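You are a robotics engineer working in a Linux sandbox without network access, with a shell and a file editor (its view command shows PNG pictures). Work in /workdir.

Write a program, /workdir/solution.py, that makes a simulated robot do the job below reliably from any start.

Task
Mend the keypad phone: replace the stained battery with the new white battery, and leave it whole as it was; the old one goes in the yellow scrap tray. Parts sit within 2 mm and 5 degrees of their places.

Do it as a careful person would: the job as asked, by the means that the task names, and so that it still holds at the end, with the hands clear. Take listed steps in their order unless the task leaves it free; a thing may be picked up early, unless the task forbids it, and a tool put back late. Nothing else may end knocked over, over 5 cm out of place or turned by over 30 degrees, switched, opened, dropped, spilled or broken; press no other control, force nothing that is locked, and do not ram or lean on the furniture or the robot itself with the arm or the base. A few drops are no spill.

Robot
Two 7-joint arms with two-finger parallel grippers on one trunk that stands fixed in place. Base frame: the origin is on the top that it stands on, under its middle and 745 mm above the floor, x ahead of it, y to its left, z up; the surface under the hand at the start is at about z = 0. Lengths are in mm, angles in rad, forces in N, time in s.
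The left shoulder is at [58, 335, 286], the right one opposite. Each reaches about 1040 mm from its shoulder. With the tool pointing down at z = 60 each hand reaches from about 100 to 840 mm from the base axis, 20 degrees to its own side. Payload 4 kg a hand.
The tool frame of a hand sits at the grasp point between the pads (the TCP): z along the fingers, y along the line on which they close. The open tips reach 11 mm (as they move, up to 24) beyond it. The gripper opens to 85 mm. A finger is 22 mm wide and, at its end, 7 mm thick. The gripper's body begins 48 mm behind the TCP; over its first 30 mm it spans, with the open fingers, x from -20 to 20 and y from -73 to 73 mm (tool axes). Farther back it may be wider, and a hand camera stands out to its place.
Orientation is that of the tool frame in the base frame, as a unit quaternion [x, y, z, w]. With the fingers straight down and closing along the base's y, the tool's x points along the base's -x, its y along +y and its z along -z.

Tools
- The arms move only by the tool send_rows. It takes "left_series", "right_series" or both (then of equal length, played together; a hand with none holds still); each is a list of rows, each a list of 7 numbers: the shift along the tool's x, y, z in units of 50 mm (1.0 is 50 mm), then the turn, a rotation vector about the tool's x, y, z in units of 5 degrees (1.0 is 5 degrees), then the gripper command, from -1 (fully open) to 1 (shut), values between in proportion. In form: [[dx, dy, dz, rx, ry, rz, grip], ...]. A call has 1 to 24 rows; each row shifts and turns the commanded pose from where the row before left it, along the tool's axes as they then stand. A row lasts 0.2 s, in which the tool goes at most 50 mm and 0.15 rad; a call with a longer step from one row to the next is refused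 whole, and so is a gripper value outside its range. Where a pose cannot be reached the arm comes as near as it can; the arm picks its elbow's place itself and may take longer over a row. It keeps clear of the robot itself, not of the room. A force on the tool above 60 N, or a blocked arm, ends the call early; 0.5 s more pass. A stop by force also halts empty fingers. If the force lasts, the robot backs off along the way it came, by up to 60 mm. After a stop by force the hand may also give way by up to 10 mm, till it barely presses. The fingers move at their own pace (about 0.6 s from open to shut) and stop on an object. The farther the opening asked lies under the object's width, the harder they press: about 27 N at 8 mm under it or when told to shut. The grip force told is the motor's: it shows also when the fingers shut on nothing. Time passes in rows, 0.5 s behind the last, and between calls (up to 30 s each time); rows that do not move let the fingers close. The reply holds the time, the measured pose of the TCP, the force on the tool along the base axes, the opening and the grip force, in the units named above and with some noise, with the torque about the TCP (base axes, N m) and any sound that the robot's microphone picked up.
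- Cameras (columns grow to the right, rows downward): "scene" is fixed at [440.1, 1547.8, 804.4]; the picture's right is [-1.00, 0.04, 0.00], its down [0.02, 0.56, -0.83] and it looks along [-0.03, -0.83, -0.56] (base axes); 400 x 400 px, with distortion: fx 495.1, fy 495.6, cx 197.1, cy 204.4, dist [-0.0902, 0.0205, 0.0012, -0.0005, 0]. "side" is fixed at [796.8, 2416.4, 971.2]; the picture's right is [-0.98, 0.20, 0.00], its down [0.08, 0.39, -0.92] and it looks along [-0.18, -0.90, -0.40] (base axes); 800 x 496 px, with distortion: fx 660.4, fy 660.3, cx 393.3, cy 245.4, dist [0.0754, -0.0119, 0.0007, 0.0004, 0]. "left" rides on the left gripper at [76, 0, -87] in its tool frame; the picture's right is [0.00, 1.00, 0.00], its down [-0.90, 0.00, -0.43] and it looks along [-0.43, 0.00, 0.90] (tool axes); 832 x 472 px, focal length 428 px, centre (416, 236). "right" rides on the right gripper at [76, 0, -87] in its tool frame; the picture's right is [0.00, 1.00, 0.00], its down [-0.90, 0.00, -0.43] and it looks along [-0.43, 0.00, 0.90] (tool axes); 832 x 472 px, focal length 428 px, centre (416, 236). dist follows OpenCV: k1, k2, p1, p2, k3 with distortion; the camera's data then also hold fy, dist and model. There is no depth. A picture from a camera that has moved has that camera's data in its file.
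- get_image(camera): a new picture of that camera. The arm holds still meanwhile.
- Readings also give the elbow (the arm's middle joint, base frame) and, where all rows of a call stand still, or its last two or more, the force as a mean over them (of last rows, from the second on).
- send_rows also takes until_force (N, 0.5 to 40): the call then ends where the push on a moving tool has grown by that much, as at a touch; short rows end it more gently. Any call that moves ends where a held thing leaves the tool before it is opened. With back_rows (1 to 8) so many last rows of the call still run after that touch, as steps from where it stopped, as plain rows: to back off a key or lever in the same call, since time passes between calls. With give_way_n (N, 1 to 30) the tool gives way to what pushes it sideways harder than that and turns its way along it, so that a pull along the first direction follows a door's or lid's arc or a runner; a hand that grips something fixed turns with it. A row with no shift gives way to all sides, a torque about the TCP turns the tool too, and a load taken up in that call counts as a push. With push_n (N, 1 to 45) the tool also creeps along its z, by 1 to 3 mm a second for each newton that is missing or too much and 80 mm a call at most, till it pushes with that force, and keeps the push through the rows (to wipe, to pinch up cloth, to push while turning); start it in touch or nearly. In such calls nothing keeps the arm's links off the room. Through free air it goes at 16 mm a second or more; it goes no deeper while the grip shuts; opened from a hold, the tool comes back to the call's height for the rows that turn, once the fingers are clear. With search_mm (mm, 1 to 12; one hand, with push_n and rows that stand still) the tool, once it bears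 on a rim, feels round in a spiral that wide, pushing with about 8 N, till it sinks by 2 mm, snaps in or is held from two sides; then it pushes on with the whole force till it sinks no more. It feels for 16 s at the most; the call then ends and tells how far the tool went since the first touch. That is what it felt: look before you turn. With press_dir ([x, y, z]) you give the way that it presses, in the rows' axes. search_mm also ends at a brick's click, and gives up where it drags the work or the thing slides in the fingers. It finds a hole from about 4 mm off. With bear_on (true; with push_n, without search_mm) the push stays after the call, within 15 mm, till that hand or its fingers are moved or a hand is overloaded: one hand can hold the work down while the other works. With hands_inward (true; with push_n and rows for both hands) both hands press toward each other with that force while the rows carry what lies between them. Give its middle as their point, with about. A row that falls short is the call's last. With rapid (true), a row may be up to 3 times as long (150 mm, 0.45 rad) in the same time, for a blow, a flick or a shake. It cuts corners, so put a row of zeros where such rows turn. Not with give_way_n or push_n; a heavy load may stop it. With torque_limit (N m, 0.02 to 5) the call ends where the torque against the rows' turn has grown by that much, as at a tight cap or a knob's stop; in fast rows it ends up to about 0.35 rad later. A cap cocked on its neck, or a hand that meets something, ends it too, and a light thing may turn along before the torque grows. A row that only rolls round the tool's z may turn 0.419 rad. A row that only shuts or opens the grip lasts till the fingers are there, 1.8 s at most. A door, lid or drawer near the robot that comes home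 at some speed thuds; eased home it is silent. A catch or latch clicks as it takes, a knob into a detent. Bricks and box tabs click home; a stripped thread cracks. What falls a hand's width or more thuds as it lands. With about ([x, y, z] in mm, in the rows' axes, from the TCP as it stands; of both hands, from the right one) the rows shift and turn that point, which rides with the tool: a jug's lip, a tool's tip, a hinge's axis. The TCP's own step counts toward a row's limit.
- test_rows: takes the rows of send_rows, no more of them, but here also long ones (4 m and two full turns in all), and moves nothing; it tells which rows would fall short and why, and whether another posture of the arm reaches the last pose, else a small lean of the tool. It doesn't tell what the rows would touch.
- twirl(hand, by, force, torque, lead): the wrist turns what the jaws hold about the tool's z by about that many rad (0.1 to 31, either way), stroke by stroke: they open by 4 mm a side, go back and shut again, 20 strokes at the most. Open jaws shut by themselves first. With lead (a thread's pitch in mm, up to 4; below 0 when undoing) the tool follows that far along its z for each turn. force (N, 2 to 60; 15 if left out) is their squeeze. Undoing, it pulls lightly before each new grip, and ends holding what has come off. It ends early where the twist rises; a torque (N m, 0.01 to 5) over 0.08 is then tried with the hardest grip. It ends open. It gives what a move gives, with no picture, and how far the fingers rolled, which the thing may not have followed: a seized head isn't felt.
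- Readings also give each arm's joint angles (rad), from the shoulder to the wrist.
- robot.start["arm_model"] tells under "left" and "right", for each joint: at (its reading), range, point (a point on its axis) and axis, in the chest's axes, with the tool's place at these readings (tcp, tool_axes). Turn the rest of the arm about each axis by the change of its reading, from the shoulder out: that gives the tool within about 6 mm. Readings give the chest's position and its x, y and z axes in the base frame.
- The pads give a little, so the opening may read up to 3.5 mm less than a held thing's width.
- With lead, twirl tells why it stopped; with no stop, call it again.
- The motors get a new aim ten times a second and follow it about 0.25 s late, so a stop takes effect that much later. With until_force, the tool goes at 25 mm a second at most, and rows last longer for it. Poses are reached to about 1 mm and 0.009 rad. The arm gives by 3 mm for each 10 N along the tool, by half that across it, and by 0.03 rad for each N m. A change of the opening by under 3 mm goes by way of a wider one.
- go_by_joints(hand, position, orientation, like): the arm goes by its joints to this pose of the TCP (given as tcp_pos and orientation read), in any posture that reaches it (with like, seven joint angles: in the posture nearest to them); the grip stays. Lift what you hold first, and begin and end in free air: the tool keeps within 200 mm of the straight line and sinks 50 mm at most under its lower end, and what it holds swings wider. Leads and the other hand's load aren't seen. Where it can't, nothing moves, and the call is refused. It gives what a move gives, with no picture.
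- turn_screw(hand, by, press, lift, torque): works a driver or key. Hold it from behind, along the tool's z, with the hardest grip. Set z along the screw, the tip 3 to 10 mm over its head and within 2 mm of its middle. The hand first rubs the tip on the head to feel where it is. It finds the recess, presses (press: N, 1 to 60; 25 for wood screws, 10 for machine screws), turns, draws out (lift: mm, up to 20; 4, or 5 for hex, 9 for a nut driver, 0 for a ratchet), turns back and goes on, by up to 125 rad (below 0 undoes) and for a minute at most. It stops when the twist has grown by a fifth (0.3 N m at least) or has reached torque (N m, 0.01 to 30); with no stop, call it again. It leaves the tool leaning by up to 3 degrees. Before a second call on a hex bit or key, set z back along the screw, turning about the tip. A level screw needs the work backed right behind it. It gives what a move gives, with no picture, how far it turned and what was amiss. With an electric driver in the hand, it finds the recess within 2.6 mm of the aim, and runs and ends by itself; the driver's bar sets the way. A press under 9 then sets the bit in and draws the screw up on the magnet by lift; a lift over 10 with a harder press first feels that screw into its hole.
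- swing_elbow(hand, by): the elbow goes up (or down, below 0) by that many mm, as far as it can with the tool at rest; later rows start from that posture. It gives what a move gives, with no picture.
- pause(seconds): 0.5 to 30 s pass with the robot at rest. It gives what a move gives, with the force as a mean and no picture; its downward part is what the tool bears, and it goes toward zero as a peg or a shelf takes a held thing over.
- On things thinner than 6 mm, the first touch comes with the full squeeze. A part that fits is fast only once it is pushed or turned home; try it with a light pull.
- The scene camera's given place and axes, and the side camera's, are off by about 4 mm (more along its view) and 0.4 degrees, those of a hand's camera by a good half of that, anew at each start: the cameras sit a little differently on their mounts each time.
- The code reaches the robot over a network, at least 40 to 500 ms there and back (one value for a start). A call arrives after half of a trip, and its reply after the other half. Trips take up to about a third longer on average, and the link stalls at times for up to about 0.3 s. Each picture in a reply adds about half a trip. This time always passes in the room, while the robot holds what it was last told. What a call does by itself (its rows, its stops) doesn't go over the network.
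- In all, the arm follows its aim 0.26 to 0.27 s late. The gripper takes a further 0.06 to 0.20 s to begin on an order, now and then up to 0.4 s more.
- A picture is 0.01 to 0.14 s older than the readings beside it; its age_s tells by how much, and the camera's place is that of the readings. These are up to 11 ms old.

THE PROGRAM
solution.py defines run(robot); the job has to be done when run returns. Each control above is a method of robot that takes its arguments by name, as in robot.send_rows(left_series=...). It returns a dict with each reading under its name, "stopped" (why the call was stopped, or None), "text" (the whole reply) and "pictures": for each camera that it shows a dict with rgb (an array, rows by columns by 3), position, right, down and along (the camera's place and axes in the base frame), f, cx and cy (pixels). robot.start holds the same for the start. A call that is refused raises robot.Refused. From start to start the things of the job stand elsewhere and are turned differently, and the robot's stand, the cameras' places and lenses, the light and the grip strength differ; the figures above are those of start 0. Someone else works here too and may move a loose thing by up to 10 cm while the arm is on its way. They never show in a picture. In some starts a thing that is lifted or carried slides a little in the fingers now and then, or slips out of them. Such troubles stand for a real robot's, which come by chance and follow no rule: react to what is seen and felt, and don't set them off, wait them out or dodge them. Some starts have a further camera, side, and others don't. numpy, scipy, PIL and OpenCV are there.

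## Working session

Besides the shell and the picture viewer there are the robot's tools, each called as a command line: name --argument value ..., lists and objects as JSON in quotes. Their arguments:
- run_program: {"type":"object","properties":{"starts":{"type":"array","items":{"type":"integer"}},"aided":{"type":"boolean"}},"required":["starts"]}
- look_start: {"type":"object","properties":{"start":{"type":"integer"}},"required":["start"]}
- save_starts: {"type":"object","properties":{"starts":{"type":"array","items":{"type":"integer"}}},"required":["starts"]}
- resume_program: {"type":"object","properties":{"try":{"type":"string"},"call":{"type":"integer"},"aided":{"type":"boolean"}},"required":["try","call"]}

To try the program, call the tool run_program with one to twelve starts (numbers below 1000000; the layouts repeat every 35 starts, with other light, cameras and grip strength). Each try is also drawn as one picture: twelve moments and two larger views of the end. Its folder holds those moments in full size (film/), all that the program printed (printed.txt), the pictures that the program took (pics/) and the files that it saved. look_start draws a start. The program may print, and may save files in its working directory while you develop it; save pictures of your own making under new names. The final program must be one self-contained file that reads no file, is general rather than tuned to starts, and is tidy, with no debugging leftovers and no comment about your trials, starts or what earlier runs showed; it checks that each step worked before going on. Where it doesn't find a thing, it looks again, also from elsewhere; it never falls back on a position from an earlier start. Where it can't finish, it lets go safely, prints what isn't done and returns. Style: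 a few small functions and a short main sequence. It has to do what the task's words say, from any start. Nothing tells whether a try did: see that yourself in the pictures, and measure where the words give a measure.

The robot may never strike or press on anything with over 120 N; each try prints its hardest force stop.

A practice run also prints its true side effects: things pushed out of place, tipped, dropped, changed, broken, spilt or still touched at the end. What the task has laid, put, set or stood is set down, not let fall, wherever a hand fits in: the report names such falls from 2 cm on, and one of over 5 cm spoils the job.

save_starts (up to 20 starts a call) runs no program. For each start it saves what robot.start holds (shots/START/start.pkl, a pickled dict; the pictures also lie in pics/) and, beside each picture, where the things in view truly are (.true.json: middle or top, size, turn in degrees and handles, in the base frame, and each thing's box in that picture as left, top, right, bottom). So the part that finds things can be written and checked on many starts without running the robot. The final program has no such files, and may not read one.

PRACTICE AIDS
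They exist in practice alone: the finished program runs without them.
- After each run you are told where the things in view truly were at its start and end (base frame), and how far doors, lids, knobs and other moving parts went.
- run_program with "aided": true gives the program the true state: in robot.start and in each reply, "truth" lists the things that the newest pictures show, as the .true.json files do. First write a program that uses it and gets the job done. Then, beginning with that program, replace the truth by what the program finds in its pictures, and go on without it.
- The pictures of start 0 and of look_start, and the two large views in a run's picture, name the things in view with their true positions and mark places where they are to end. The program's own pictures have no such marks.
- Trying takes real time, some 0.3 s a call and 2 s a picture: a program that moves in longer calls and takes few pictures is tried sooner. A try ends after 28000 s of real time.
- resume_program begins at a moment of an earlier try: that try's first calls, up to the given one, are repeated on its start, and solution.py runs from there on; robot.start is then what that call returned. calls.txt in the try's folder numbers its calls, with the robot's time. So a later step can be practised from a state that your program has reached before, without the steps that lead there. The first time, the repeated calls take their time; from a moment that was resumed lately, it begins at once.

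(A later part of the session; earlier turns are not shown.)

```bash
cd /workdir && ls && cat src/a_vision.py
```

```text
build.sh
e1.py
e2.py
e3.py
e4.py
e5.py
e6.py
lay.py
lib.py
m_scene0.png
m_scene1.png
m_scene2.png
mont.py
pics
runs
shots
solution.py
src
start0
t_dims.py
t_search.py
v1.png
v2.png
v3.png
"""Change the keypad phone's battery: cover off, old battery into the tray, new battery in, cover on.

Lengths are in mm, angles in rad, poses are 4 x 4 matrices in the base frame. A thing's pose has its
origin in the middle of its top face, z up and x toward its marked end (the lens, the contacts).
"""
from collections import namedtuple

import cv2
import numpy as np
from scipy.optimize import least_squares
from scipy.spatial.transform import Rotation

# tint: the mix of red, green and blue in which the thing is brighter than its surroundings
# band: the length of the black band at a battery's contacts; lens: place and radius of the lens ring
Thing = namedtuple("Thing", "name length width height corner tint band lens", defaults=(0, None))
COVER = Thing("cover", 106, 46, 7, 8, (1, -1, 0), lens=(40, 4.9))
HOLDER = Thing("holder", 170, 90, 13, 8, (-.33, -.33, -.33))
TRAY = Thing("tray", 110, 130, 28, 10, (0, 1, -1))
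NEW = Thing("white battery", 52, 34, 6, 1, (.4, .3, .3), band=7.1)
OLD = Thing("stained battery", 52, 34, 6, 1, (.5, .5, -1), band=7.1)
SCRAP = Thing("battery in the tray", 52, 34, 6, 1, (-.5, -.5, 1))

# Which of a pose's x, y, z, roll, pitch and yaw a fit may change.
FLAT, LEVEL, HELD, LOOSE = [0, 1, 5], [0, 1, 2, 5], [0, 1, 2, 4, 5], [0, 1, 2, 3, 4, 5]


# ---------------------------------------------------------------- geometry

def motion(x=0., y=0., z=0., roll=0., pitch=0., yaw=0.):
    pose = np.eye(4)
    pose[:3, :3] = Rotation.from_rotvec([roll, pitch, yaw]).as_matrix()
    pose[:3, 3] = x, y, z
    return pose


def between(a, b):
    """Shift and rotation vector that lead from pose a to pose b, in a's axes."""
    step = np.linalg.inv(a) @ b
    return np.r_[step[:3, 3], Rotation.from_matrix(step[:3, :3]).as_rotvec()]


def carry(pose, points):
    return points @ pose[:3, :3].T + pose[:3, 3]


def yaw_of(pose):
    return np.arctan2(pose[1, 0], pose[0, 0])


def tip_reach(gap):
    """How far the fingertips stand beyond the TCP; they swing outward as they shut."""
    return np.interp(gap, [0, 34, 46, 60, 85], [24.2, 23.1, 21.6, 19., 10.8])


def tool_pose(reply, hand):
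    turn = Rotation.from_quat(reply[hand + "_orientation"]).as_rotvec()
    return motion(*reply[hand + "_tcp_pos"], *turn)


# ---------------------------------------------------------------- seeing

class View:
    """One picture, white-balanced and free of distortion, with the place of its camera."""

    def __init__(self, reply, camera, mount=np.eye(4)):
        picture = reply["pictures"][camera]
        self.lens = np.array([[picture["f"], 0, picture["cx"]],
                              [0, picture.get("fy", picture["f"]), picture["cy"]], [0, 0, 1.]])
        rgb = np.array(picture["rgb"], np.float32)
        if "dist" in picture:
            rgb = cv2.undistort(rgb, self.lens, np.array(picture["dist"], float))
        some = rgb[::4, ::4].reshape(-1, 3) + 1
        grey = some[(some.min(1) > .55 * some.max(1)) & (some.mean(1) > np.median(some))]
        self.rgb = cv2.GaussianBlur(rgb, (0, 0), .7) * (128 / np.median(grey, 0))
        self.camera = np.eye(4)
        self.camera[:3] = np.transpose([picture[key] for key in ("right", "down", "along", "position")])
        self.camera = self.camera @ mount
        if camera in ("left", "right"):
            self.tool, self.gap = tool_pose(reply, camera), reply[camera + "_finger_gap"]

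    def project(self, points, mount=np.eye(4)):
        rays = carry(np.linalg.inv(self.camera @ mount), points) @ self.lens.T
        return rays[:, :2] / rays[:, 2:]

    def shows(self, points):
        """Which points lie in a hand camera's picture and not behind the fingers."""
        eye, ends = np.split(carry(np.linalg.inv(self.tool), np.vstack([self.camera[:3, 3], points])), [1])
        x, y, z = (eye + np.linspace(.1, 1, 60)[:, None, None] * (ends - eye)).T
        hidden = ((abs(x) < 13) & (abs(y) > self.gap / 2 - .5) & (z < tip_reach(self.gap) + 1)).any(1)
        pixels = self.project(points)
        return ~hidden & (pixels > 3).all(1) & (pixels < np.array(self.rgb.shape[1::-1]) - 4).all(1)

    def plan(self, image, frame, radius, step):
        """The image seen from above, as it falls on the frame's xy plane; columns are x, rows y."""
        grid = np.array([[step, 0, -radius], [0, step, -radius], [0, 0, 0], [0, 0, 1.]])
        warp = self.lens @ (np.linalg.inv(self.camera) @ frame @ grid)[:3]
        cells = np.arange(int(2 * radius / step) + 1)
        plan = cv2.warpPerspective(image, warp, (len(cells),) * 2, flags=cv2.WARP_INVERSE_MAP | cv2.INTER_LINEAR)
        plan[np.add.outer(warp[2, 1] * cells, warp[2, 0] * cells) + warp[2, 2] < 1] = 0
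        return plan


def outline(thing):
    """Points round the thing's tinted face, their outward normals and the depth of the wall below each."""
    back, front = -thing.length / 2, thing.length / 2 - thing.band
    radius, side = thing.corner, thing.width / 2 - thing.corner
    centres = np.array([[front - radius, side], [back + radius, side], [back + radius, -side], [front - radius, -side]])
    marks = []
    for i in range(4):
        marks += [(*centres[i], (i + t) * np.pi / 2) for t in np.linspace(0, 1, radius // 2 + 2)[1:-1]]
        count = int(np.linalg.norm(centres[i] - centres[(i + 1) % 4]) * 10 / thing.width ** .8)
        marks += [(*p, (i + 1) * np.pi / 2) for p in np.linspace(centres[i], centres[(i + 1) % 4], count // 2 + 2)[1:-1]]
    x, y, angle = np.transpose(marks)
    normals = np.c_[np.cos(angle), np.sin(angle), 0 * angle]
    points = np.c_[x, y, 0 * x] + radius * normals
    walls = np.where((normals[:, 0] > .9) & (thing.band > 0), 0., thing.height)
    if thing.lens:
        angle = np.linspace(0, 2 * np.pi, 20, endpoint=False)
        ring = np.c_[np.cos(angle), np.sin(angle), 0 * angle]
        points = np.vstack([points, ring * thing.lens[1] + [thing.lens[0], 0, 0]])
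        normals, walls = np.vstack([normals, -ring]), np.r_[walls, 0 * angle]
    return points, normals, walls


def edges(view, thing, pose, reach):
    """Find the tint's steepest fall within reach (mm) of each visible outline point.

    Returns the points, the pixels found for them, the directions searched and each find's
    tolerance in pixels, which is wide where a wall shows and infinite where there is no edge.
    """
    points, normals, walls = outline(thing)
    eye = carry(np.linalg.inv(pose), view.camera[None, :3, 3])
    tops = view.project(carry(pose, points))
    points[:, 2] -= walls * (((eye - points) * normals).sum(1) > 0)
    pixels = view.project(carry(pose, points))
    along = view.project(carry(pose, points + np.cross([0, 0, 1], normals))) - pixels
    scale = np.linalg.norm(along, axis=1, keepdims=True)
    across = along[:, ::-1] * [-1, 1] / scale
    span = max(3, reach * np.median(scale))
    offsets = np.arange(-span, span + .1, .25)
    samples = (pixels[:, None] + offsets[:, None] * across[:, None]).astype(np.float32)
    profile = cv2.remap(view.rgb @ np.float32(thing.tint), samples, None, cv2.INTER_CUBIC, borderMode=cv2.BORDER_REPLICATE)
    fall = cv2.GaussianBlur(-4 * np.gradient(profile, axis=1), (9, 1), 2)
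    peak = np.argmax(fall * (1 - .5 * (offsets / span) ** 2), 1)
    crest = np.clip(fall - .6 * fall[np.arange(len(peak)), peak, None], 1e-9, None) * (abs(offsets - offsets[peak, None]) < 2)
    found = pixels + (crest @ offsets / crest.sum(1))[:, None] * across
    tolerance = np.where(fall.max(1) > 2.5, 1 + abs(((tops - pixels) * across).sum(1)), np.inf)
    seen = view.shows(carry(pose, points))
    return points[seen], found[seen], across[seen], tolerance[seen]


def misses(view, pose, marks, mount=np.eye(4)):
    points, found, across, tolerance = marks
    return ((view.project(carry(pose, points), mount) - found) * across).sum(1) / tolerance


def fit(views, thing, pose, free, reaches=(8, 4, 2, 1)):
    """Lay the thing's outline on its edges; returns the pose and the share of the outline that matches."""
    for reach in reaches:
        marks = [edges(view, thing, pose, reach) for view in views]
        if min(len(mark[0]) for mark in marks) < 20:
            return pose, 0.

        def moved(change):
            return pose @ motion(*(change @ np.eye(6)[free] * [1, 1, 1, .02, .02, .02]))

        def residuals(change):
            return np.concatenate([misses(v, moved(change), m) for v, m in zip(views, marks)] + [.1 * change])

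        pose = moved(least_squares(residuals, np.zeros(len(free)), loss="cauchy", f_scale=reach / 2, ftol=1e-4).x)
    return pose, min(np.mean((abs(misses(v, pose, m)) < 1) & np.isfinite(m[3])) for v, m in zip(views, marks))


def search(views, thing, middle, radius, slack):
    """The level pose within radius of middle where two of the views look most like the thing."""
    step = max(thing.width / 20, radius / 250)
    rows, columns = (2 * round(size / 2 / step) + 1 for size in (thing.width, thing.length))
    face = np.ones((rows, columns), np.float32)
    face[:, columns - round(thing.band / step):] = -.3
    template = np.pad(face, 3)
    template = (template - template.mean()) / template.std() / template.size
    images = [view.rgb @ np.float32(thing.tint) for view in views]
    best, best_score = None, -np.inf
    for yaw in np.radians(np.arange(0, 360 if thing.band else 180, 6)):
        frame, scores = motion(*middle, yaw=yaw), []
        for view, image in zip(views, images):
            plan = view.plan(image, frame, radius, step)
            variance = cv2.blur(plan ** 2, template.shape[::-1]) - cv2.blur(plan, template.shape[::-1]) ** 2
            score = cv2.filter2D(plan, -1, template) / np.sqrt(np.maximum(variance, 0) + 100)
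            scores.append(.2 * score + .8 * cv2.dilate(score, np.ones((2 * round(slack / step) + 1,) * 2)))
        score = np.sort(scores, 0)[-2:].sum(0)
        if score.max() > best_score:
            row, column = np.unravel_index(score.argmax(), score.shape)
            best, best_score = frame @ motion(column * step - radius, row * step - radius), score.max()
    return best
```

```bash
cd /workdir && cat src/b_job.py && cat src/z_dev.py && cat build.sh
```

```text
def tilt_of(pose):
    return np.arccos(np.clip(pose[2, 2], -1, 1))


def levelled(pose):
    return motion(*pose[:3, 3], yaw=yaw_of(pose))


def raised(pose, by):
    return motion(z=by) @ pose


def measure(views, thing, guess):
    """The thing's pose near the guess, or None where the views don't show it there."""
    pose, match = fit(views, thing, levelled(guess) if tilt_of(guess) < .1 else guess, LEVEL)
    if match < .9 or tilt_of(pose) > 0.01:
        tipped, tipped_match = fit(views, thing, pose, LOOSE)
        if tilt_of(tipped) < .04:
            pose, match = fit(views, thing, levelled(tipped), LEVEL, (2, 1))
        elif tipped_match > match + .05 or tilt_of(pose) > .01:
            pose, match = tipped, tipped_match
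    off = between(guess, pose)
    return pose if match > .65 and tilt_of(pose) < .7 and np.linalg.norm(off[:2]) < 25 else None


def recognise(views, thing, middle, radius):
    """The thing's pose within radius of middle if two views agree on it, else None."""
    guess = search(views, thing, middle, radius, 4)
    views = [view for view in views if view.shows(carry(guess, outline(thing)[0])).mean() > .7]
    if len(views) < 2:
        return None
    if thing.lens:
        guess, _ = fit(views, thing, guess, LEVEL)
        guess = max(guess, guess @ motion(yaw=np.pi), key=lambda g: fit(views, thing, g, LEVEL, (2, 1))[1])
    pose = measure(views, thing, guess)
    return pose if pose is not None and abs(pose[2, 3] - middle[2]) < 45 else None


def calibrate(views, things, poses):
    """The hand camera's offset from its given place, and the things' poses, from views taken all round."""
    mount = np.eye(4)
    for reach in (8, 4, 2, 1, 1):
        marks = [[edges(view, thing, pose, reach) for view in views] for thing, pose in zip(things, poses)]

        def moved(change):
            return (motion(*change[:3], *change[3:6] * .01),
                    [pose @ motion(*c[:3], yaw=c[3] * .02) for pose, c in zip(poses, change[6:].reshape(-1, 4))])

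        def residuals(change):
            offset, tried = moved(change)
            return np.concatenate([misses(view, pose, mark, offset) for pose, seen in zip(tried, marks)
                                   for view, mark in zip(views, seen)] + [.1 * change])

        change = least_squares(residuals, np.zeros(6 + 4 * len(things)), loss="cauchy", f_scale=reach / 2, ftol=1e-4).x
        offset, poses = moved(change)
        mount = mount @ offset
        for view in views:
            view.camera = view.camera @ offset
    return mount, poses


def free_spot(views, holder, shoulder):
    """A pose on the bare table, beside the holder, with room for the cover and the fingers."""
    step, radius = 2, 300
    frame = raised(holder, -HOLDER.height)
    x, y = np.meshgrid(*[np.arange(-radius, radius + 1, step)] * 2)
    beside = (np.maximum(abs(x) - HOLDER.length / 2, abs(y) - HOLDER.width / 2) // 15 == 1)
    bare = np.zeros(x.shape, bool)
    for view in views:
        plan = np.log(view.plan(view.rgb, frame, radius, step) + 5)
        off = plan - np.median(plan[beside], 0)
        relief = cv2.morphologyEx(plan.mean(2), cv2.MORPH_GRADIENT, np.ones((3, 3)))
        plain = (np.ptp(off, axis=2) < .22) & (abs(off.mean(2)) < .5) & (relief < .12)
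        _, patches = cv2.connectedComponents(plain.astype(np.uint8), connectivity=4)
        bare |= plain & (patches == np.bincount(patches[beside & plain], minlength=1).argmax())
    room = step * cv2.distanceTransform(np.pad(bare, 1).astype(np.uint8), cv2.DIST_L2, 5)[1:-1, 1:-1]
    room = cv2.erode(room, np.ones((1, 31)))
    inward = carry(np.linalg.inv(frame), shoulder[None])[0]
    worth = np.minimum(room, 70) - .05 * np.hypot(x, y) - .03 * np.hypot(x - inward[0], y - inward[1])
    best = worth.argmax()
    if room.flat[best] < 38:
        raise Unfinished("found no free place on the table for the cover")
    return frame @ motion(x.flat[best], y.flat[best], COVER.height)


# ---------------------------------------------------------------- moving

BAY = motion(-9.5, 0, -1.4)     # the battery's top in the frame of the closed cover
OVERVIEW = 320                  # TCP height at which the hand clears everything on the bench
WRIST, ARM_REACH = 310, 715     # TCP to wrist; the most from shoulder to wrist
TIP_CLEARANCE = 1.4             # fingertips over a gripped thing's underside
SQUEEZE = 12                    # opening asked under a thing's width, for the full grip
NUDGES = [(0, 0)] * 3 + [(.8, 0), (-.8, 0), (0, .8), (0, -.8), (1.5, 0), (-1.5, 0), (0, 0)]


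class Unfinished(Exception):
    """A step that could not be done."""


class Arm:
    """One arm with its gripper and camera."""

    def __init__(self, robot, hand):
        self.robot, self.hand = robot, hand
        self.shoulder = np.add(robot.start["chest position"], robot.start["arm_model"][hand]["point"][1])
        self.mount, self.opening, self.heard = np.eye(4), 85, []
        self.read(robot.start)
        self.aim = self.pose

    def read(self, reply):
        self.pose, self.gap = tool_pose(reply, self.hand), reply[self.hand + "_finger_gap"]
        self.heard += [line for line in reply["text"].splitlines() if line.startswith("heard")]
        return reply

    def look(self):
        return View(self.read(self.robot.get_image(camera=self.hand)), self.hand, self.mount)

    def send(self, steps, **options):
        rows = [[*map(float, step / ([50] * 3 + [np.radians(5)] * 3)), 1 - 2 * self.opening / 85] for step in steps]
        return self.read(self.robot.send_rows(**{self.hand + "_series": rows}, **options))["stopped"]

    def open_to(self, opening):
        self.opening = opening
        if self.send([np.zeros(6)]):
            self.aim = self.pose

    def holds(self, thing):
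        return self.opening < thing.width and abs(self.gap - thing.width) < 4

    def outward(self, place):
        return np.arctan2(*(place - self.shoulder)[1::-1])

    def reaches(self, pose):
        return np.linalg.norm(pose[:3, 3] - WRIST * pose[:3, 2] - self.shoulder) < ARM_REACH

    def path(self, goal, pace):
        """Poses on the straight way to the goal; the wrist turns the way round that its range allows."""
        def heading(pose):
            outward = self.outward(pose[:3, 3])
            return outward + (yaw_of(pose) - outward + np.pi) % (2 * np.pi) - np.pi

        turn, shift = heading(goal) - heading(self.aim), goal[:3, 3] - self.aim[:3, 3]
        lean = between(self.aim, motion(yaw=-turn) @ goal)[3:]
        count = int(max(np.linalg.norm(shift) / pace, (abs(turn) + np.linalg.norm(lean)) / .14)) + 1
        start = motion(*-self.aim[:3, 3]) @ self.aim
        return [motion(*self.aim[:3, 3] + t * shift, yaw=t * turn) @ start @ motion(0, 0, 0, *t * lean)
                for t in np.linspace(0, 1, count + 1)]

    def move(self, goal, pace=35, **options):
        """Go straight to the goal at pace mm a row; False if the arm was stopped on the way."""
        path = self.path(goal, pace)
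        steps = [between(a, b) for a, b in zip(path, path[1:])]
        for first in range(0, len(steps), 24):
            if self.send(steps[first:first + 24], **options):
                self.aim = self.pose
                return False
        # The joints stick a little; after a slow move, the next one makes up half of what is left.
        self.aim = goal @ motion(*between(goal, self.pose) / 2) if pace < 5 else goal
        return True

    def travel(self, goal, pace=35):
        """Go to the goal with the level part of the way at the greater of the two heights."""
        rise = goal[2, 3] - self.aim[2, 3]
        corner = raised(self.aim, rise) if rise > 0 else raised(goal, -rise)
        return (abs(rise) < 3 or self.move(corner, pace)) and self.move(goal, pace)

    def feel(self, goal, force=3, pace=1.5):
        """Creep to the goal; False if something was touched first."""
        return self.move(goal, pace, until_force=force)

    def settle(self, goal):
        for _ in range(5):
            if np.abs(between(goal, self.pose)[:3]).max() < .7 or not self.feel(goal, 5):
                break
        return np.abs(between(goal, self.pose)[:3]).max() < 2


def pointing_down(pose, pitch=0.):
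    """The tool pose at this place with its camera toward the pose's x; pitch leans the wrist away from it."""
    return pose @ motion(pitch=-pitch) @ motion(roll=np.pi)


def grip_pose(arm, thing, pose):
    """Where the tool grips the thing's long sides, leaning as far as it must to reach."""
    side = np.sign(np.cos(yaw_of(pose) - arm.outward(pose[:3, 3])))
    for lean in np.radians(np.arange(0, 41, 2)):
        tips = motion(-side * min(20 * lean, 8), 0, TIP_CLEARANCE - thing.height + 11 * np.sin(lean))
        grip = pointing_down(pose @ tips, side * lean) @ motion(z=-tip_reach(thing.width))
        if arm.reaches(raised(grip, 50)):
            break
    return grip


# ---------------------------------------------------------------- the job

class Job:
    """The repair, with what is known of the bench so far."""

    def __init__(self, robot):
        views = [View(robot.start, camera) for camera in robot.start["pictures"]]
        self.guess = search(views, COVER, (450, 0, 38), 900, 12)
        self.arm = Arm(robot, "left" if self.guess[1, 3] > 0 else "right")

    def viewpoints(self, middle):
        """Tool poses to look from: straight up from where the hand is, then round about the middle."""
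        arm = self.arm
        x, y, z = arm.aim[:3, 3]
        for height in np.arange(z + 60, OVERVIEW, 70):
            yield pointing_down(motion(x, y, height, yaw=yaw_of(arm.aim)), .35)
        frame = motion(*middle[:2], OVERVIEW, yaw=arm.outward(middle))
        for ahead, aside in ((-60, 0), (40, 0), (-10, 90), (-10, -90), (-160, 90), (-160, -90), (130, 90), (130, -90)):
            place = frame @ motion(ahead, aside)
            while not arm.reaches(pointing_down(place, .35)):
                place = motion(*.05 * (arm.shoulder - place[:3, 3])[:2]) @ place
            yield pointing_down(place, .35)

    def find(self, thing, middle, radius=180):
        views = []
        for viewpoint in self.viewpoints(middle):
            self.arm.travel(viewpoint)
            views = views[-2:] + [self.arm.look()]
            pose = recognise(views, thing, middle, radius) if len(views) > 1 else None
            if pose is not None:
                return pose
        raise Unfinished(f"could not find the {thing.name}")

    def survey(self):
        """Find the phone, the tray and the new battery, and true up the hand camera on the phone."""
        arm, middle = self.arm, self.guess[:3, 3]
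        arm.move(raised(arm.aim, max(0, OVERVIEW - arm.aim[2, 3])))
        for _ in range(3):
            cover = levelled(self.find(COVER, middle, 350))
            views = []
            for height, turn, pitch in ((120, 0, .4), (85, .9, 0), (85, -.9, 0), (70, 0, -.25), (60, 0, .1)):
                arm.travel(pointing_down(cover @ motion(z=height, yaw=turn), pitch))
                views.append(arm.look())
            mount, poses = calibrate(views, (COVER, HOLDER), (cover, raised(cover, -25)))
            if fit(views, COVER, poses[0], FLAT, (1,))[1] > .7 and np.abs(mount[:3, 3]).max() < 12:
                break
        else:
            raise Unfinished("could not measure the phone")
        arm.mount = arm.mount @ mount
        self.cover, self.holder = poses
        self.cover_seat = np.linalg.inv(self.holder) @ self.cover
        self.table = self.holder[2, 3] - HOLDER.height
        views = []
        for ahead in (70, 0, -100):
            arm.travel(pointing_down(motion(*self.cover[:2, 3], OVERVIEW, yaw=yaw_of(self.cover)) @ motion(ahead), .35))
            views.append(arm.look())
        self.spot = free_spot(views, self.holder, arm.shoulder)
        self.tray, self.new = (self.sight(views, thing, height) for thing, height in ((TRAY, 28), (NEW, 19)))

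    def sight(self, views, thing, height):
        middle = np.r_[self.holder[:2, 3], self.table + height]
        pose = recognise(views, thing, middle, 400)
        return self.find(thing, middle, 450) if pose is None else pose

    def find_again(self, thing, pose):
        return self.find(thing, np.r_[pose[:2, 3], self.table + max(thing.height, 20)])

    def close_in(self, thing, pose):
        """Bring the open fingers round the thing, looking on the way; its pose, or None if it isn't there."""
        arm, views = self.arm, []
        arm.travel(raised(grip_pose(arm, thing, pose), 50))
        for height in (14, 0):
            views.append(arm.look())
            seen = measure(views, thing, pose)
            if seen is None or (height == 0 and np.linalg.norm(between(pose, seen)[:2]) > 3):
                return None
            pose = seen
            if not arm.feel(raised(grip_pose(arm, thing, pose), height), 4, 4.5 if height else 2.5):
                break
        if not arm.settle(grip_pose(arm, thing, pose)):
            return None
        seen = measure([arm.look()], thing, pose)
        return pose if seen is not None and np.linalg.norm(between(pose, seen)[:2]) < 3 else None

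    def pick(self, thing, pose):
        """Take the thing and lift it just over the phone's height; returns its pose in the tool's frame."""
        arm = self.arm
        for attempt in range(6):
            arm.open_to(thing.width + (14, 8)[attempt % 3 == 2])
            seen = self.close_in(thing, pose)
            if seen is not None:
                arm.open_to(thing.width - SQUEEZE)
                held = np.linalg.inv(arm.pose) @ seen
                if arm.holds(thing):
                    arm.feel(raised(arm.aim, 7), 20, 2)
                    arm.move(raised(arm.aim, max(3, self.carry_height(thing) - (arm.aim @ held)[2, 3])), 12)
                if arm.holds(thing):
                    return held
                arm.open_to(thing.width + 14)
            arm.move(raised(arm.aim, 15), 10)
            pose = self.find_again(thing, pose)
        raise Unfinished(f"could not pick up the {thing.name}")

    def carry_height(self, thing):
        return (self.holder @ self.cover_seat)[2, 3] + 9 + thing.height

    def bring(self, thing, held, place):
        """Carry the held thing to over the place; False if it was lost on the way."""
        goal = raised(place, self.carry_height(thing) - place[2, 3]) @ np.linalg.inv(held)
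        for _ in range(2):
            if self.arm.holds(thing) and self.arm.travel(goal, 20):
                break
        return self.arm.holds(thing)

    def set_down(self, thing, goal):
        """Lower the tool toward the goal till the thing bears on something, and let go."""
        arm = self.arm
        if arm.aim[2, 3] < goal[2, 3] + 10 or arm.feel(raised(goal, 7), 3, 4.5):
            arm.feel(raised(goal, -8))
        self.let_go(thing)

    def let_go(self, thing):
        self.arm.open_to(thing.width + 12)
        self.arm.move(raised(self.arm.aim, 40), 15)

    def track_holder(self, view):
        pose, match = fit([view], HOLDER, self.holder, FLAT, (4, 2, 1))
        if match > .45:
            self.holder = pose
        else:
            pose = levelled(self.find(HOLDER, self.holder[:3, 3]))
            pose = min(pose, pose @ motion(yaw=np.pi), key=lambda p: abs(between(self.holder, p)[5]))
            self.holder = raised(pose, self.holder[2, 3] - pose[2, 3])
        return match > .45

    def in_hand(self, view, thing, held):
        """The held thing's pose in the tool's frame as the view shows it, since it may have slid."""
        guesses = (view.tool @ held @ motion(x, pitch=pitch) for x in (0, -10, 10) for pitch in (0, -.25, .25))
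        best, best_match = view.tool @ held, .5
        for guess in guesses:
            pose, match = fit([view], thing, guess, HELD)
            if match > best_match:
                best, best_match = pose, match
            if match > .85:
                break
        return np.linalg.inv(view.tool) @ best

    def insert(self, thing, held, seat):
        """Lower the held thing into its seat (a pose in the holder's frame), press it home and let go."""
        arm = self.arm
        if not self.bring(thing, held, self.holder @ seat):
            return
        for nudge in NUDGES:
            view = arm.look()
            if not arm.holds(thing):
                return
            held = self.in_hand(view, thing, held)
            if not self.track_holder(view):
                self.bring(thing, held, self.holder @ seat)
                continue
            goal = self.holder @ seat @ motion(*nudge) @ np.linalg.inv(held)
            arm.feel(raised(goal, 10), 3, 2.5) and arm.feel(raised(goal, 7.5)) and arm.feel(raised(goal, -2), 3, 1)
            if arm.pose[2, 3] - goal[2, 3] < 3.4:
                arm.feel(raised(goal, -7), 12, 1)
                break
            arm.move(raised(arm.aim, 6), 2)
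        if arm.holds(thing):
            self.set_down(thing, arm.aim)

    def is_seated(self, thing, seat):
        view = self.arm.look()
        pose = measure([view], thing, self.holder @ seat) if self.track_holder(view) else None
        if pose is None:
            return False
        off = between(self.holder @ seat, pose)
        return np.linalg.norm(off[:2]) < 1.8 and off[2] < 1.8 and np.linalg.norm(off[3:]) < .04

    def transfer(self, thing, pose, put):
        """Pick the thing and put it, anew from wherever it ends up, till put says that it is in place."""
        for _ in range(5):
            held = self.pick(thing, pose)
            if put(held):
                return
            self.arm.open_to(85)
            pose = self.find_again(thing, self.arm.pose @ held)
        raise Unfinished(f"could not put the {thing.name} in its place")

    def lay_cover_aside(self, held):
        if not self.bring(COVER, held, self.spot):
            return False
        self.set_down(COVER, self.spot @ np.linalg.inv(held))
        self.cover = measure([self.arm.look()], COVER, self.spot)
        return self.cover is not None

    def over_tray(self, held):
        """The old battery's pose on the tray's floor, once the hand has carried it there and seen the tray."""
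        for _ in range(4):
            place = motion(*self.tray[:2, 3], self.table + 4 + OLD.height, yaw=yaw_of(self.arm.aim @ held))
            if not self.bring(OLD, held, place):
                return None
            seen, match = fit([self.arm.look()], TRAY, self.tray, FLAT)
            if match > .5 and np.linalg.norm(between(self.tray, seen)[:2]) < 8:
                return place
            self.tray = levelled(self.find_again(TRAY, self.tray))
        raise Unfinished("could not bring the stained battery over the tray")

    def scrap_old(self, held):
        arm = self.arm
        place = self.over_tray(held)
        if place is not None:
            self.set_down(OLD, place @ np.linalg.inv(held))
        arm.open_to(85)
        views = []
        for height in (100, 150):
            arm.travel(pointing_down(motion(*self.tray[:2, 3], self.table + height, yaw=yaw_of(arm.aim)), .2))
            views.append(arm.look())
        pose = recognise(views, SCRAP, np.r_[self.tray[:2, 3], self.table + 10], 80)
        tray = measure(views, TRAY, self.tray)
        if pose is None or tray is None:
            return False
        return (np.abs(between(tray, pose)[:2]) < [TRAY.length / 2 - 15, TRAY.width / 2 - 15]).all()

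    def fit_new(self, held):
        self.insert(NEW, held, self.cover_seat @ BAY)
        return self.is_seated(NEW, self.cover_seat @ BAY)

    def fit_cover(self, held):
        self.arm.heard.clear()
        self.insert(COVER, held, self.cover_seat)
        latch = [sound for sound in self.arm.heard if "snap" in sound or "pop" in sound]
        return bool(latch) and latch[-1].rfind("snap") > latch[-1].rfind("pop") and self.is_seated(COVER, self.cover_seat)

    def withdraw(self):
        """Set down whatever is still held and take the hand clear."""
        arm = self.arm
        for thing in (COVER, NEW):
            if arm.holds(thing):
                self.set_down(thing, raised(arm.aim, 25 - arm.aim[2, 3]))
        arm.move(raised(arm.aim, max(0, 180 - arm.aim[2, 3])))
        arm.open_to(85)


def run(robot):
    job = Job(robot)
    steps = [("find the phone and the parts", job.survey),
             ("take the cover off", lambda: job.transfer(COVER, job.cover, job.lay_cover_aside)),
             ("put the stained battery in the tray",
              lambda: job.transfer(OLD, job.holder @ job.cover_seat @ BAY, job.scrap_old)),
             ("fit the white battery", lambda: job.transfer(NEW, job.new, job.fit_new)),
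             ("snap the cover on", lambda: job.transfer(COVER, job.cover, job.fit_cover))]
    try:
        while steps:
            steps[0][1]()
            print("done:", steps.pop(0)[0])
    except (Unfinished, robot.Refused) as reason:
        print(f"stopped: {reason}; not done: " + ", ".join(name for name, _ in steps))
    job.withdraw()


# ================= development logging (not part of the final program)
import pickle as _pk, time as _tm, traceback as _tb, sys as _sys
np.set_printoptions(precision=2, suppress=True, linewidth=220)
def _show(p):
    return None if p is None else np.r_[p[:3,3], np.degrees(Rotation.from_matrix(p[:3,:3]).as_euler('xyz'))]
_N = {'call': 0, 'truth': {}}
_NAMES = {'cover':'red battery cover','holder':'iron phone holder','tray':'scrap tray','white battery':'white battery','stained battery':'stained battery','battery in the tray':'stained battery'}
def _tr(thing):
    t = _N['truth'].get(_NAMES[thing.name])
    return '' if t is None else f"TRUE {t['centre']} {t.get('yaw')} {t.get('tilt')}"
_read = Arm.read
def _read2(self, reply):
    r = _read(self, reply)
    self.last = reply
    for t in reply.get('truth') or []:
        if 'centre' in t: _N['truth'][t['name']] = t
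    return r
Arm.read = _read2
def _who():
    return '<'.join(f.name for f in _tb.extract_stack()[::-1] if not f.name.startswith('_') and f.name not in ('<lambda>','run','transfer','<genexpr>','<module>','main'))[:60]
_send = Arm.send
def _send2(self, steps, **o):
    r = _send(self, steps, **o); _N['call'] += 1
    ex = [l[:110] for l in self.last['text'].split('\n') if not l.startswith(('left','right','chest','time','stops so far'))]
    print(f"  {_N['call']} t{self.last['time']} {_who()} n{len(steps)}", _show(self.pose), 'f', self.last[self.hand+'_contact_force'], 'gap', self.gap, 'j7', self.last[self.hand+'_joint angles'][6], ex or '')
    return r
Arm.send = _send2
_look = Arm.look
def _look2(self):
    v = _look(self); _N['call'] += 1; v.n = _N['call']
    r = self.last
    _pk.dump({'reply': {k: r[k] for k in r if k != 'pictures'}, 'pic': {k: x for k, x in r['pictures'][self.hand].items() if k != 'rgb'}, 'mount': self.mount, 'hand': self.hand, 'who': _who()}, open(f"v{_N['call']:03d}.pkl", 'wb'))
    print(f"  {_N['call']} t{r['time']} LOOK {_who()}")
    return v
Arm.look = _look2
_fit = fit
def fit(views, thing, pose, free, *a):
    p, m = _fit(views, thing, pose, free, *a)
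    print(f"     FIT {thing.name} {[getattr(v,'n',0) for v in views]} free{len(free)} match {m:.2f}", _show(p), _tr(thing))
    return p, m
_cal = calibrate
def calibrate(*a):
    m, ps = _cal(*a); print('     CAL', _show(m), [_show(p) for p in ps]); return m, ps
_spot = free_spot
def free_spot(v, h, s):
    p = _spot(v, h, s); print('     SPOT', _show(p), between(h, p)[:2]); return p
_inh = Job.in_hand
def _inh2(self, view, thing, held):
    h = _inh(self, view, thing, held); print('     INHAND', thing.name, _show(h @ motion(roll=np.pi)), 'was', _show(held @ motion(roll=np.pi))); return h
Job.in_hand = _inh2
_seat = Job.is_seated
def _seat2(self, thing, seat):
    r = _seat(self, thing, seat); print('     SEATED', thing.name, r, _show(self.holder @ seat)); return r
Job.is_seated = _seat2
#!/bin/bash
cd /workdir
if [ "$1" = final ]; then cat src/a_vision.py src/b_job.py > solution.py; else cat src/a_vision.py src/b_job.py src/z_dev.py > solution.py; fi
python3 -c "import ast;ast.parse(open('solution.py').read())" && wc -l solution.py
```

```bash
cd /workdir && ls runs runs/010* && cat runs/010_start0/printed.txt | tail -30; cat lib.py; ls runs/010_start0/pics; cat runs/010_start0/pics/*.json | head -80
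```

```text
runs:
003_start1
004_start0
005_start0
006_start0
007_start0
008_start0
009_start0
010_start0
010_start6

runs/010_start0:
calls.txt
film
film.png
pics
printed.txt
solution.py

runs/010_start6:
calls.txt
film
film.png
pics
printed.txt
solution.py
  2 t15.4 move<travel<find<survey n22 [ 408.7   496.    344.5  -179.71  -19.97   24.32] f [0.1, 0.4, 0.1] gap 85.1 j7 0.009 
  3 t16.4 move<travel<find<survey n1 [ 409.1   496.4   320.4  -179.87  -19.95   24.61] f [-0.9, 0.3, -0.1] gap 85.1 j7 0.012 
Traceback (most recent call last):
  File "solution.py", line 643, in run
    steps[0][1]()
    ~~~~~~~~~~~^^
  File "solution.py", line 429, in survey
    cover = levelled(self.find(COVER, middle, 350))
                     ~~~~~~~~~^^^^^^^^^^^^^^^^^^^^
  File "solution.py", line 418, in find
    views = views[-2:] + [self.arm.look()]
                          ~~~~~~~~~~~~~^^
  File "solution.py", line 679, in _look2
    v = _look(self); _N['call'] += 1; v.n = _N['call']
  File "solution.py", line 313, in look
    return View(self.read(self.robot.get_image(camera=self.hand)), self.hand, self.mount)
                ~~~~~~~~~^^^^^^^^^^^^^^^^^^^^^^^^^^^^^^^^^^^^^^^^
  File "solution.py", line 662, in _read2
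    r = _read(self, reply)
  File "solution.py", line 308, in read
    self.pose, self.gap = tool_pose(reply, self.hand), reply[self.hand + "_finger_gap"]
                          ~~~~~~~~~^^^^^^^^^^^^^^^^^^
  File "solution.py", line 56, in tool_pose
    turn = Rotation.from_quat(reply[hand + "_orientation"]).as_rotvec()
                              ~~~~~^^^^^^^^^^^^^^^^^^^^^^^
KeyError: 'left_orientation'
import numpy as np, cv2, pickle
from scipy.spatial.transform import Rotation as Rot
from PIL import Image
np.set_printoptions(precision=2, suppress=True, linewidth=200)
CAM_POS = np.array([76., 0, -87])

def unit(v):
    v = np.asarray(v, float); return v/np.linalg.norm(v)

def down(yaw, pitch=0.0, roll=0.0):
    return (Rot.from_euler('z', yaw, degrees=True) * Rot.from_euler('x', roll, degrees=True) * Rot.from_euler('y', -pitch, degrees=True)).as_matrix() @ np.diag([-1., 1, -1])

class Arm:
    def __init__(s, robot, hand):
        s.robot, s.hand = robot, hand
        s.grip = -1.0
        s.take(robot.start); s.n = 0
        s.cp, s.cR = s.p.copy(), s.R.copy()
    def take(s, r):
        s.r = r
        if s.hand+'_tcp_pos' in r:
            s.p = np.array(r[s.hand+'_tcp_pos']); s.R = Rot.from_quat(r[s.hand+'_orientation']).as_matrix()
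            s.f = np.array(r[s.hand+'_contact_force']); s.gap = r[s.hand+'_finger_gap']; s.tq = np.array(r[s.hand+'_torque'])
        return r
    def extra(s):
        return [l for l in s.r['text'].split('\n') if not l.startswith(('left','right','chest','time'))]
    def send(s, rows, **kw):
        r = s.take(s.robot.send_rows(**{s.hand+'_series': [[float(v) for v in r] for r in rows]}, **kw))
        p0 = s.cp.copy()
        for row in rows:
            s.cp = s.cp + s.cR @ np.array(row[:3])*50
            s.cR = s.cR @ Rot.from_rotvec(np.array(row[3:6])*5, degrees=True).as_matrix()
        if r['stopped'] and np.linalg.norm(s.cp-p0) > 0:
            u = unit(s.cp-p0); s.cp = p0 + u*((s.p-p0)@u)
        return r
    def rows(s, p, R, step=45., turn=0.14):
        p0, R0 = s.cp, s.cR
        rv = Rot.from_matrix(R0.T @ R).as_rotvec(); d = np.asarray(p, float)-p0
        n = int(max(1, np.ceil(np.linalg.norm(d)/step), np.ceil(np.linalg.norm(rv)/turn)))
        out = []
        for i in range(n):
            Ri = R0 @ Rot.from_rotvec(rv*i/n).as_matrix()
            out.append([*(Ri.T @ d/n/50), *(np.degrees(rv)/n/5), s.grip])
        return out
    def show(s, tag):
        print(tag, 't', s.r['time'], 'cmd', s.cp, 'err', s.p-s.cp, 'rot', np.degrees(Rot.from_matrix(s.cR.T@s.R).as_rotvec()), 'f', s.f, 'tq', s.tq, 'gap', s.gap, s.r[s.hand+'_grip_force'], s.extra())
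    def move(s, p, R=None, step=45., turn=0.14, **kw):
        R = s.cR if R is None else R
        rows = s.rows(p, R, step, turn)
        for i in range(0, len(rows), 24):
            r = s.send(rows[i:i+24], **kw)
            if r['stopped']: break
        s.show('move')
        return r
    def by(s, d, **kw):
        return s.move(s.cp+np.asarray(d, float), **kw)
    def pause(s, t=0.5):
        s.take(s.robot.pause(seconds=t)); s.show('pause')
    def set_gap(s, gap):
        s.grip = float(np.clip(1-2*gap/85, -1, 1))
        r = s.send([[0,0,0,0,0,0,s.grip]])
        s.show(f'gap{gap}')
        return r
    def snap(s, name, cam=None):
        cam = cam or s.hand
        r = s.take(s.robot.get_image(camera=cam))
        pic = r['pictures'][cam]
        Image.fromarray(pic['rgb']).save(name+'.png')
        pickle.dump({**pic, 'tcp': s.p, 'R': s.R, 'gap': s.gap, 'truth': r.get('truth')}, open(name+'.pkl','wb'))
        if r.get('truth'): print('   truth', [(t['name'], t['centre'], t.get('yaw'), t.get('tilt')) for t in r['truth'] if 'centre' in t and any(k in t['name'] for k in ('battery','phone')) and 'leaflet' not in t['name']])
        return pic
    def look(s, target, dist, R):
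        along = R @ np.array([-0.4318, 0, 0.9019])
        return s.move(np.asarray(target, float) - along*dist - R @ CAM_POS, R)
000_left.json
000_left.png
000_right.json
000_right.png
000_scene.json
000_scene.png
000_side.json
000_side.png
006_left.json
006_left.png
{"position": [307.7, 572.0, 430.7], "right": [-0.0004, 1.0, -0.0003], "down": [0.9019, 0.0004, 0.4319], "along": [0.4319, -0.0001, -0.9019], "f": 428.0, "cx": 416.0, "cy": 236.0, "age_s": 0.086}{"position": [293.6, 70.9, 306.4], "right": [-0.0001, 1.0, -0.0001], "down": [0.9019, 0.0001, 0.4318], "along": [0.4318, 0.0, -0.9019], "f": 428.0, "cx": 416.0, "cy": 236.0, "age_s": 0.1}{"position": [440.1, 1547.8, 804.4], "right": [-0.9994, 0.0351, 0.0], "down": [0.0196, 0.5568, -0.8304], "along": [-0.0292, -0.8299, -0.5571], "f": 495.1, "cx": 197.1, "cy": 204.4, "fy": 495.6, "dist": [-0.0902, 0.0205, 0.0012, -0.0005, 0], "model": "radial", "age_s": 0.075}{"position": [796.8, 2416.4, 971.2], "right": [-0.9799, 0.1997, 0.0], "down": [0.0797, 0.3912, -0.9168], "along": [-0.1831, -0.8984, -0.3993], "f": 660.4, "cx": 393.3, "cy": 245.4, "fy": 660.3, "dist": [0.0754, -0.0119, 0.0007, 0.0004, 0], "model": "radial", "age_s": 0.073}{"position": [446.7, 513.3, 428.5], "right": [0.4162, -0.9093, -0.0015], "down": [-0.9053, -0.4144, 0.0941], "along": [-0.0862, -0.0377, -0.9956], "f": 428.0, "cx": 416.0, "cy": 236.0, "age_s": 0.077}
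```

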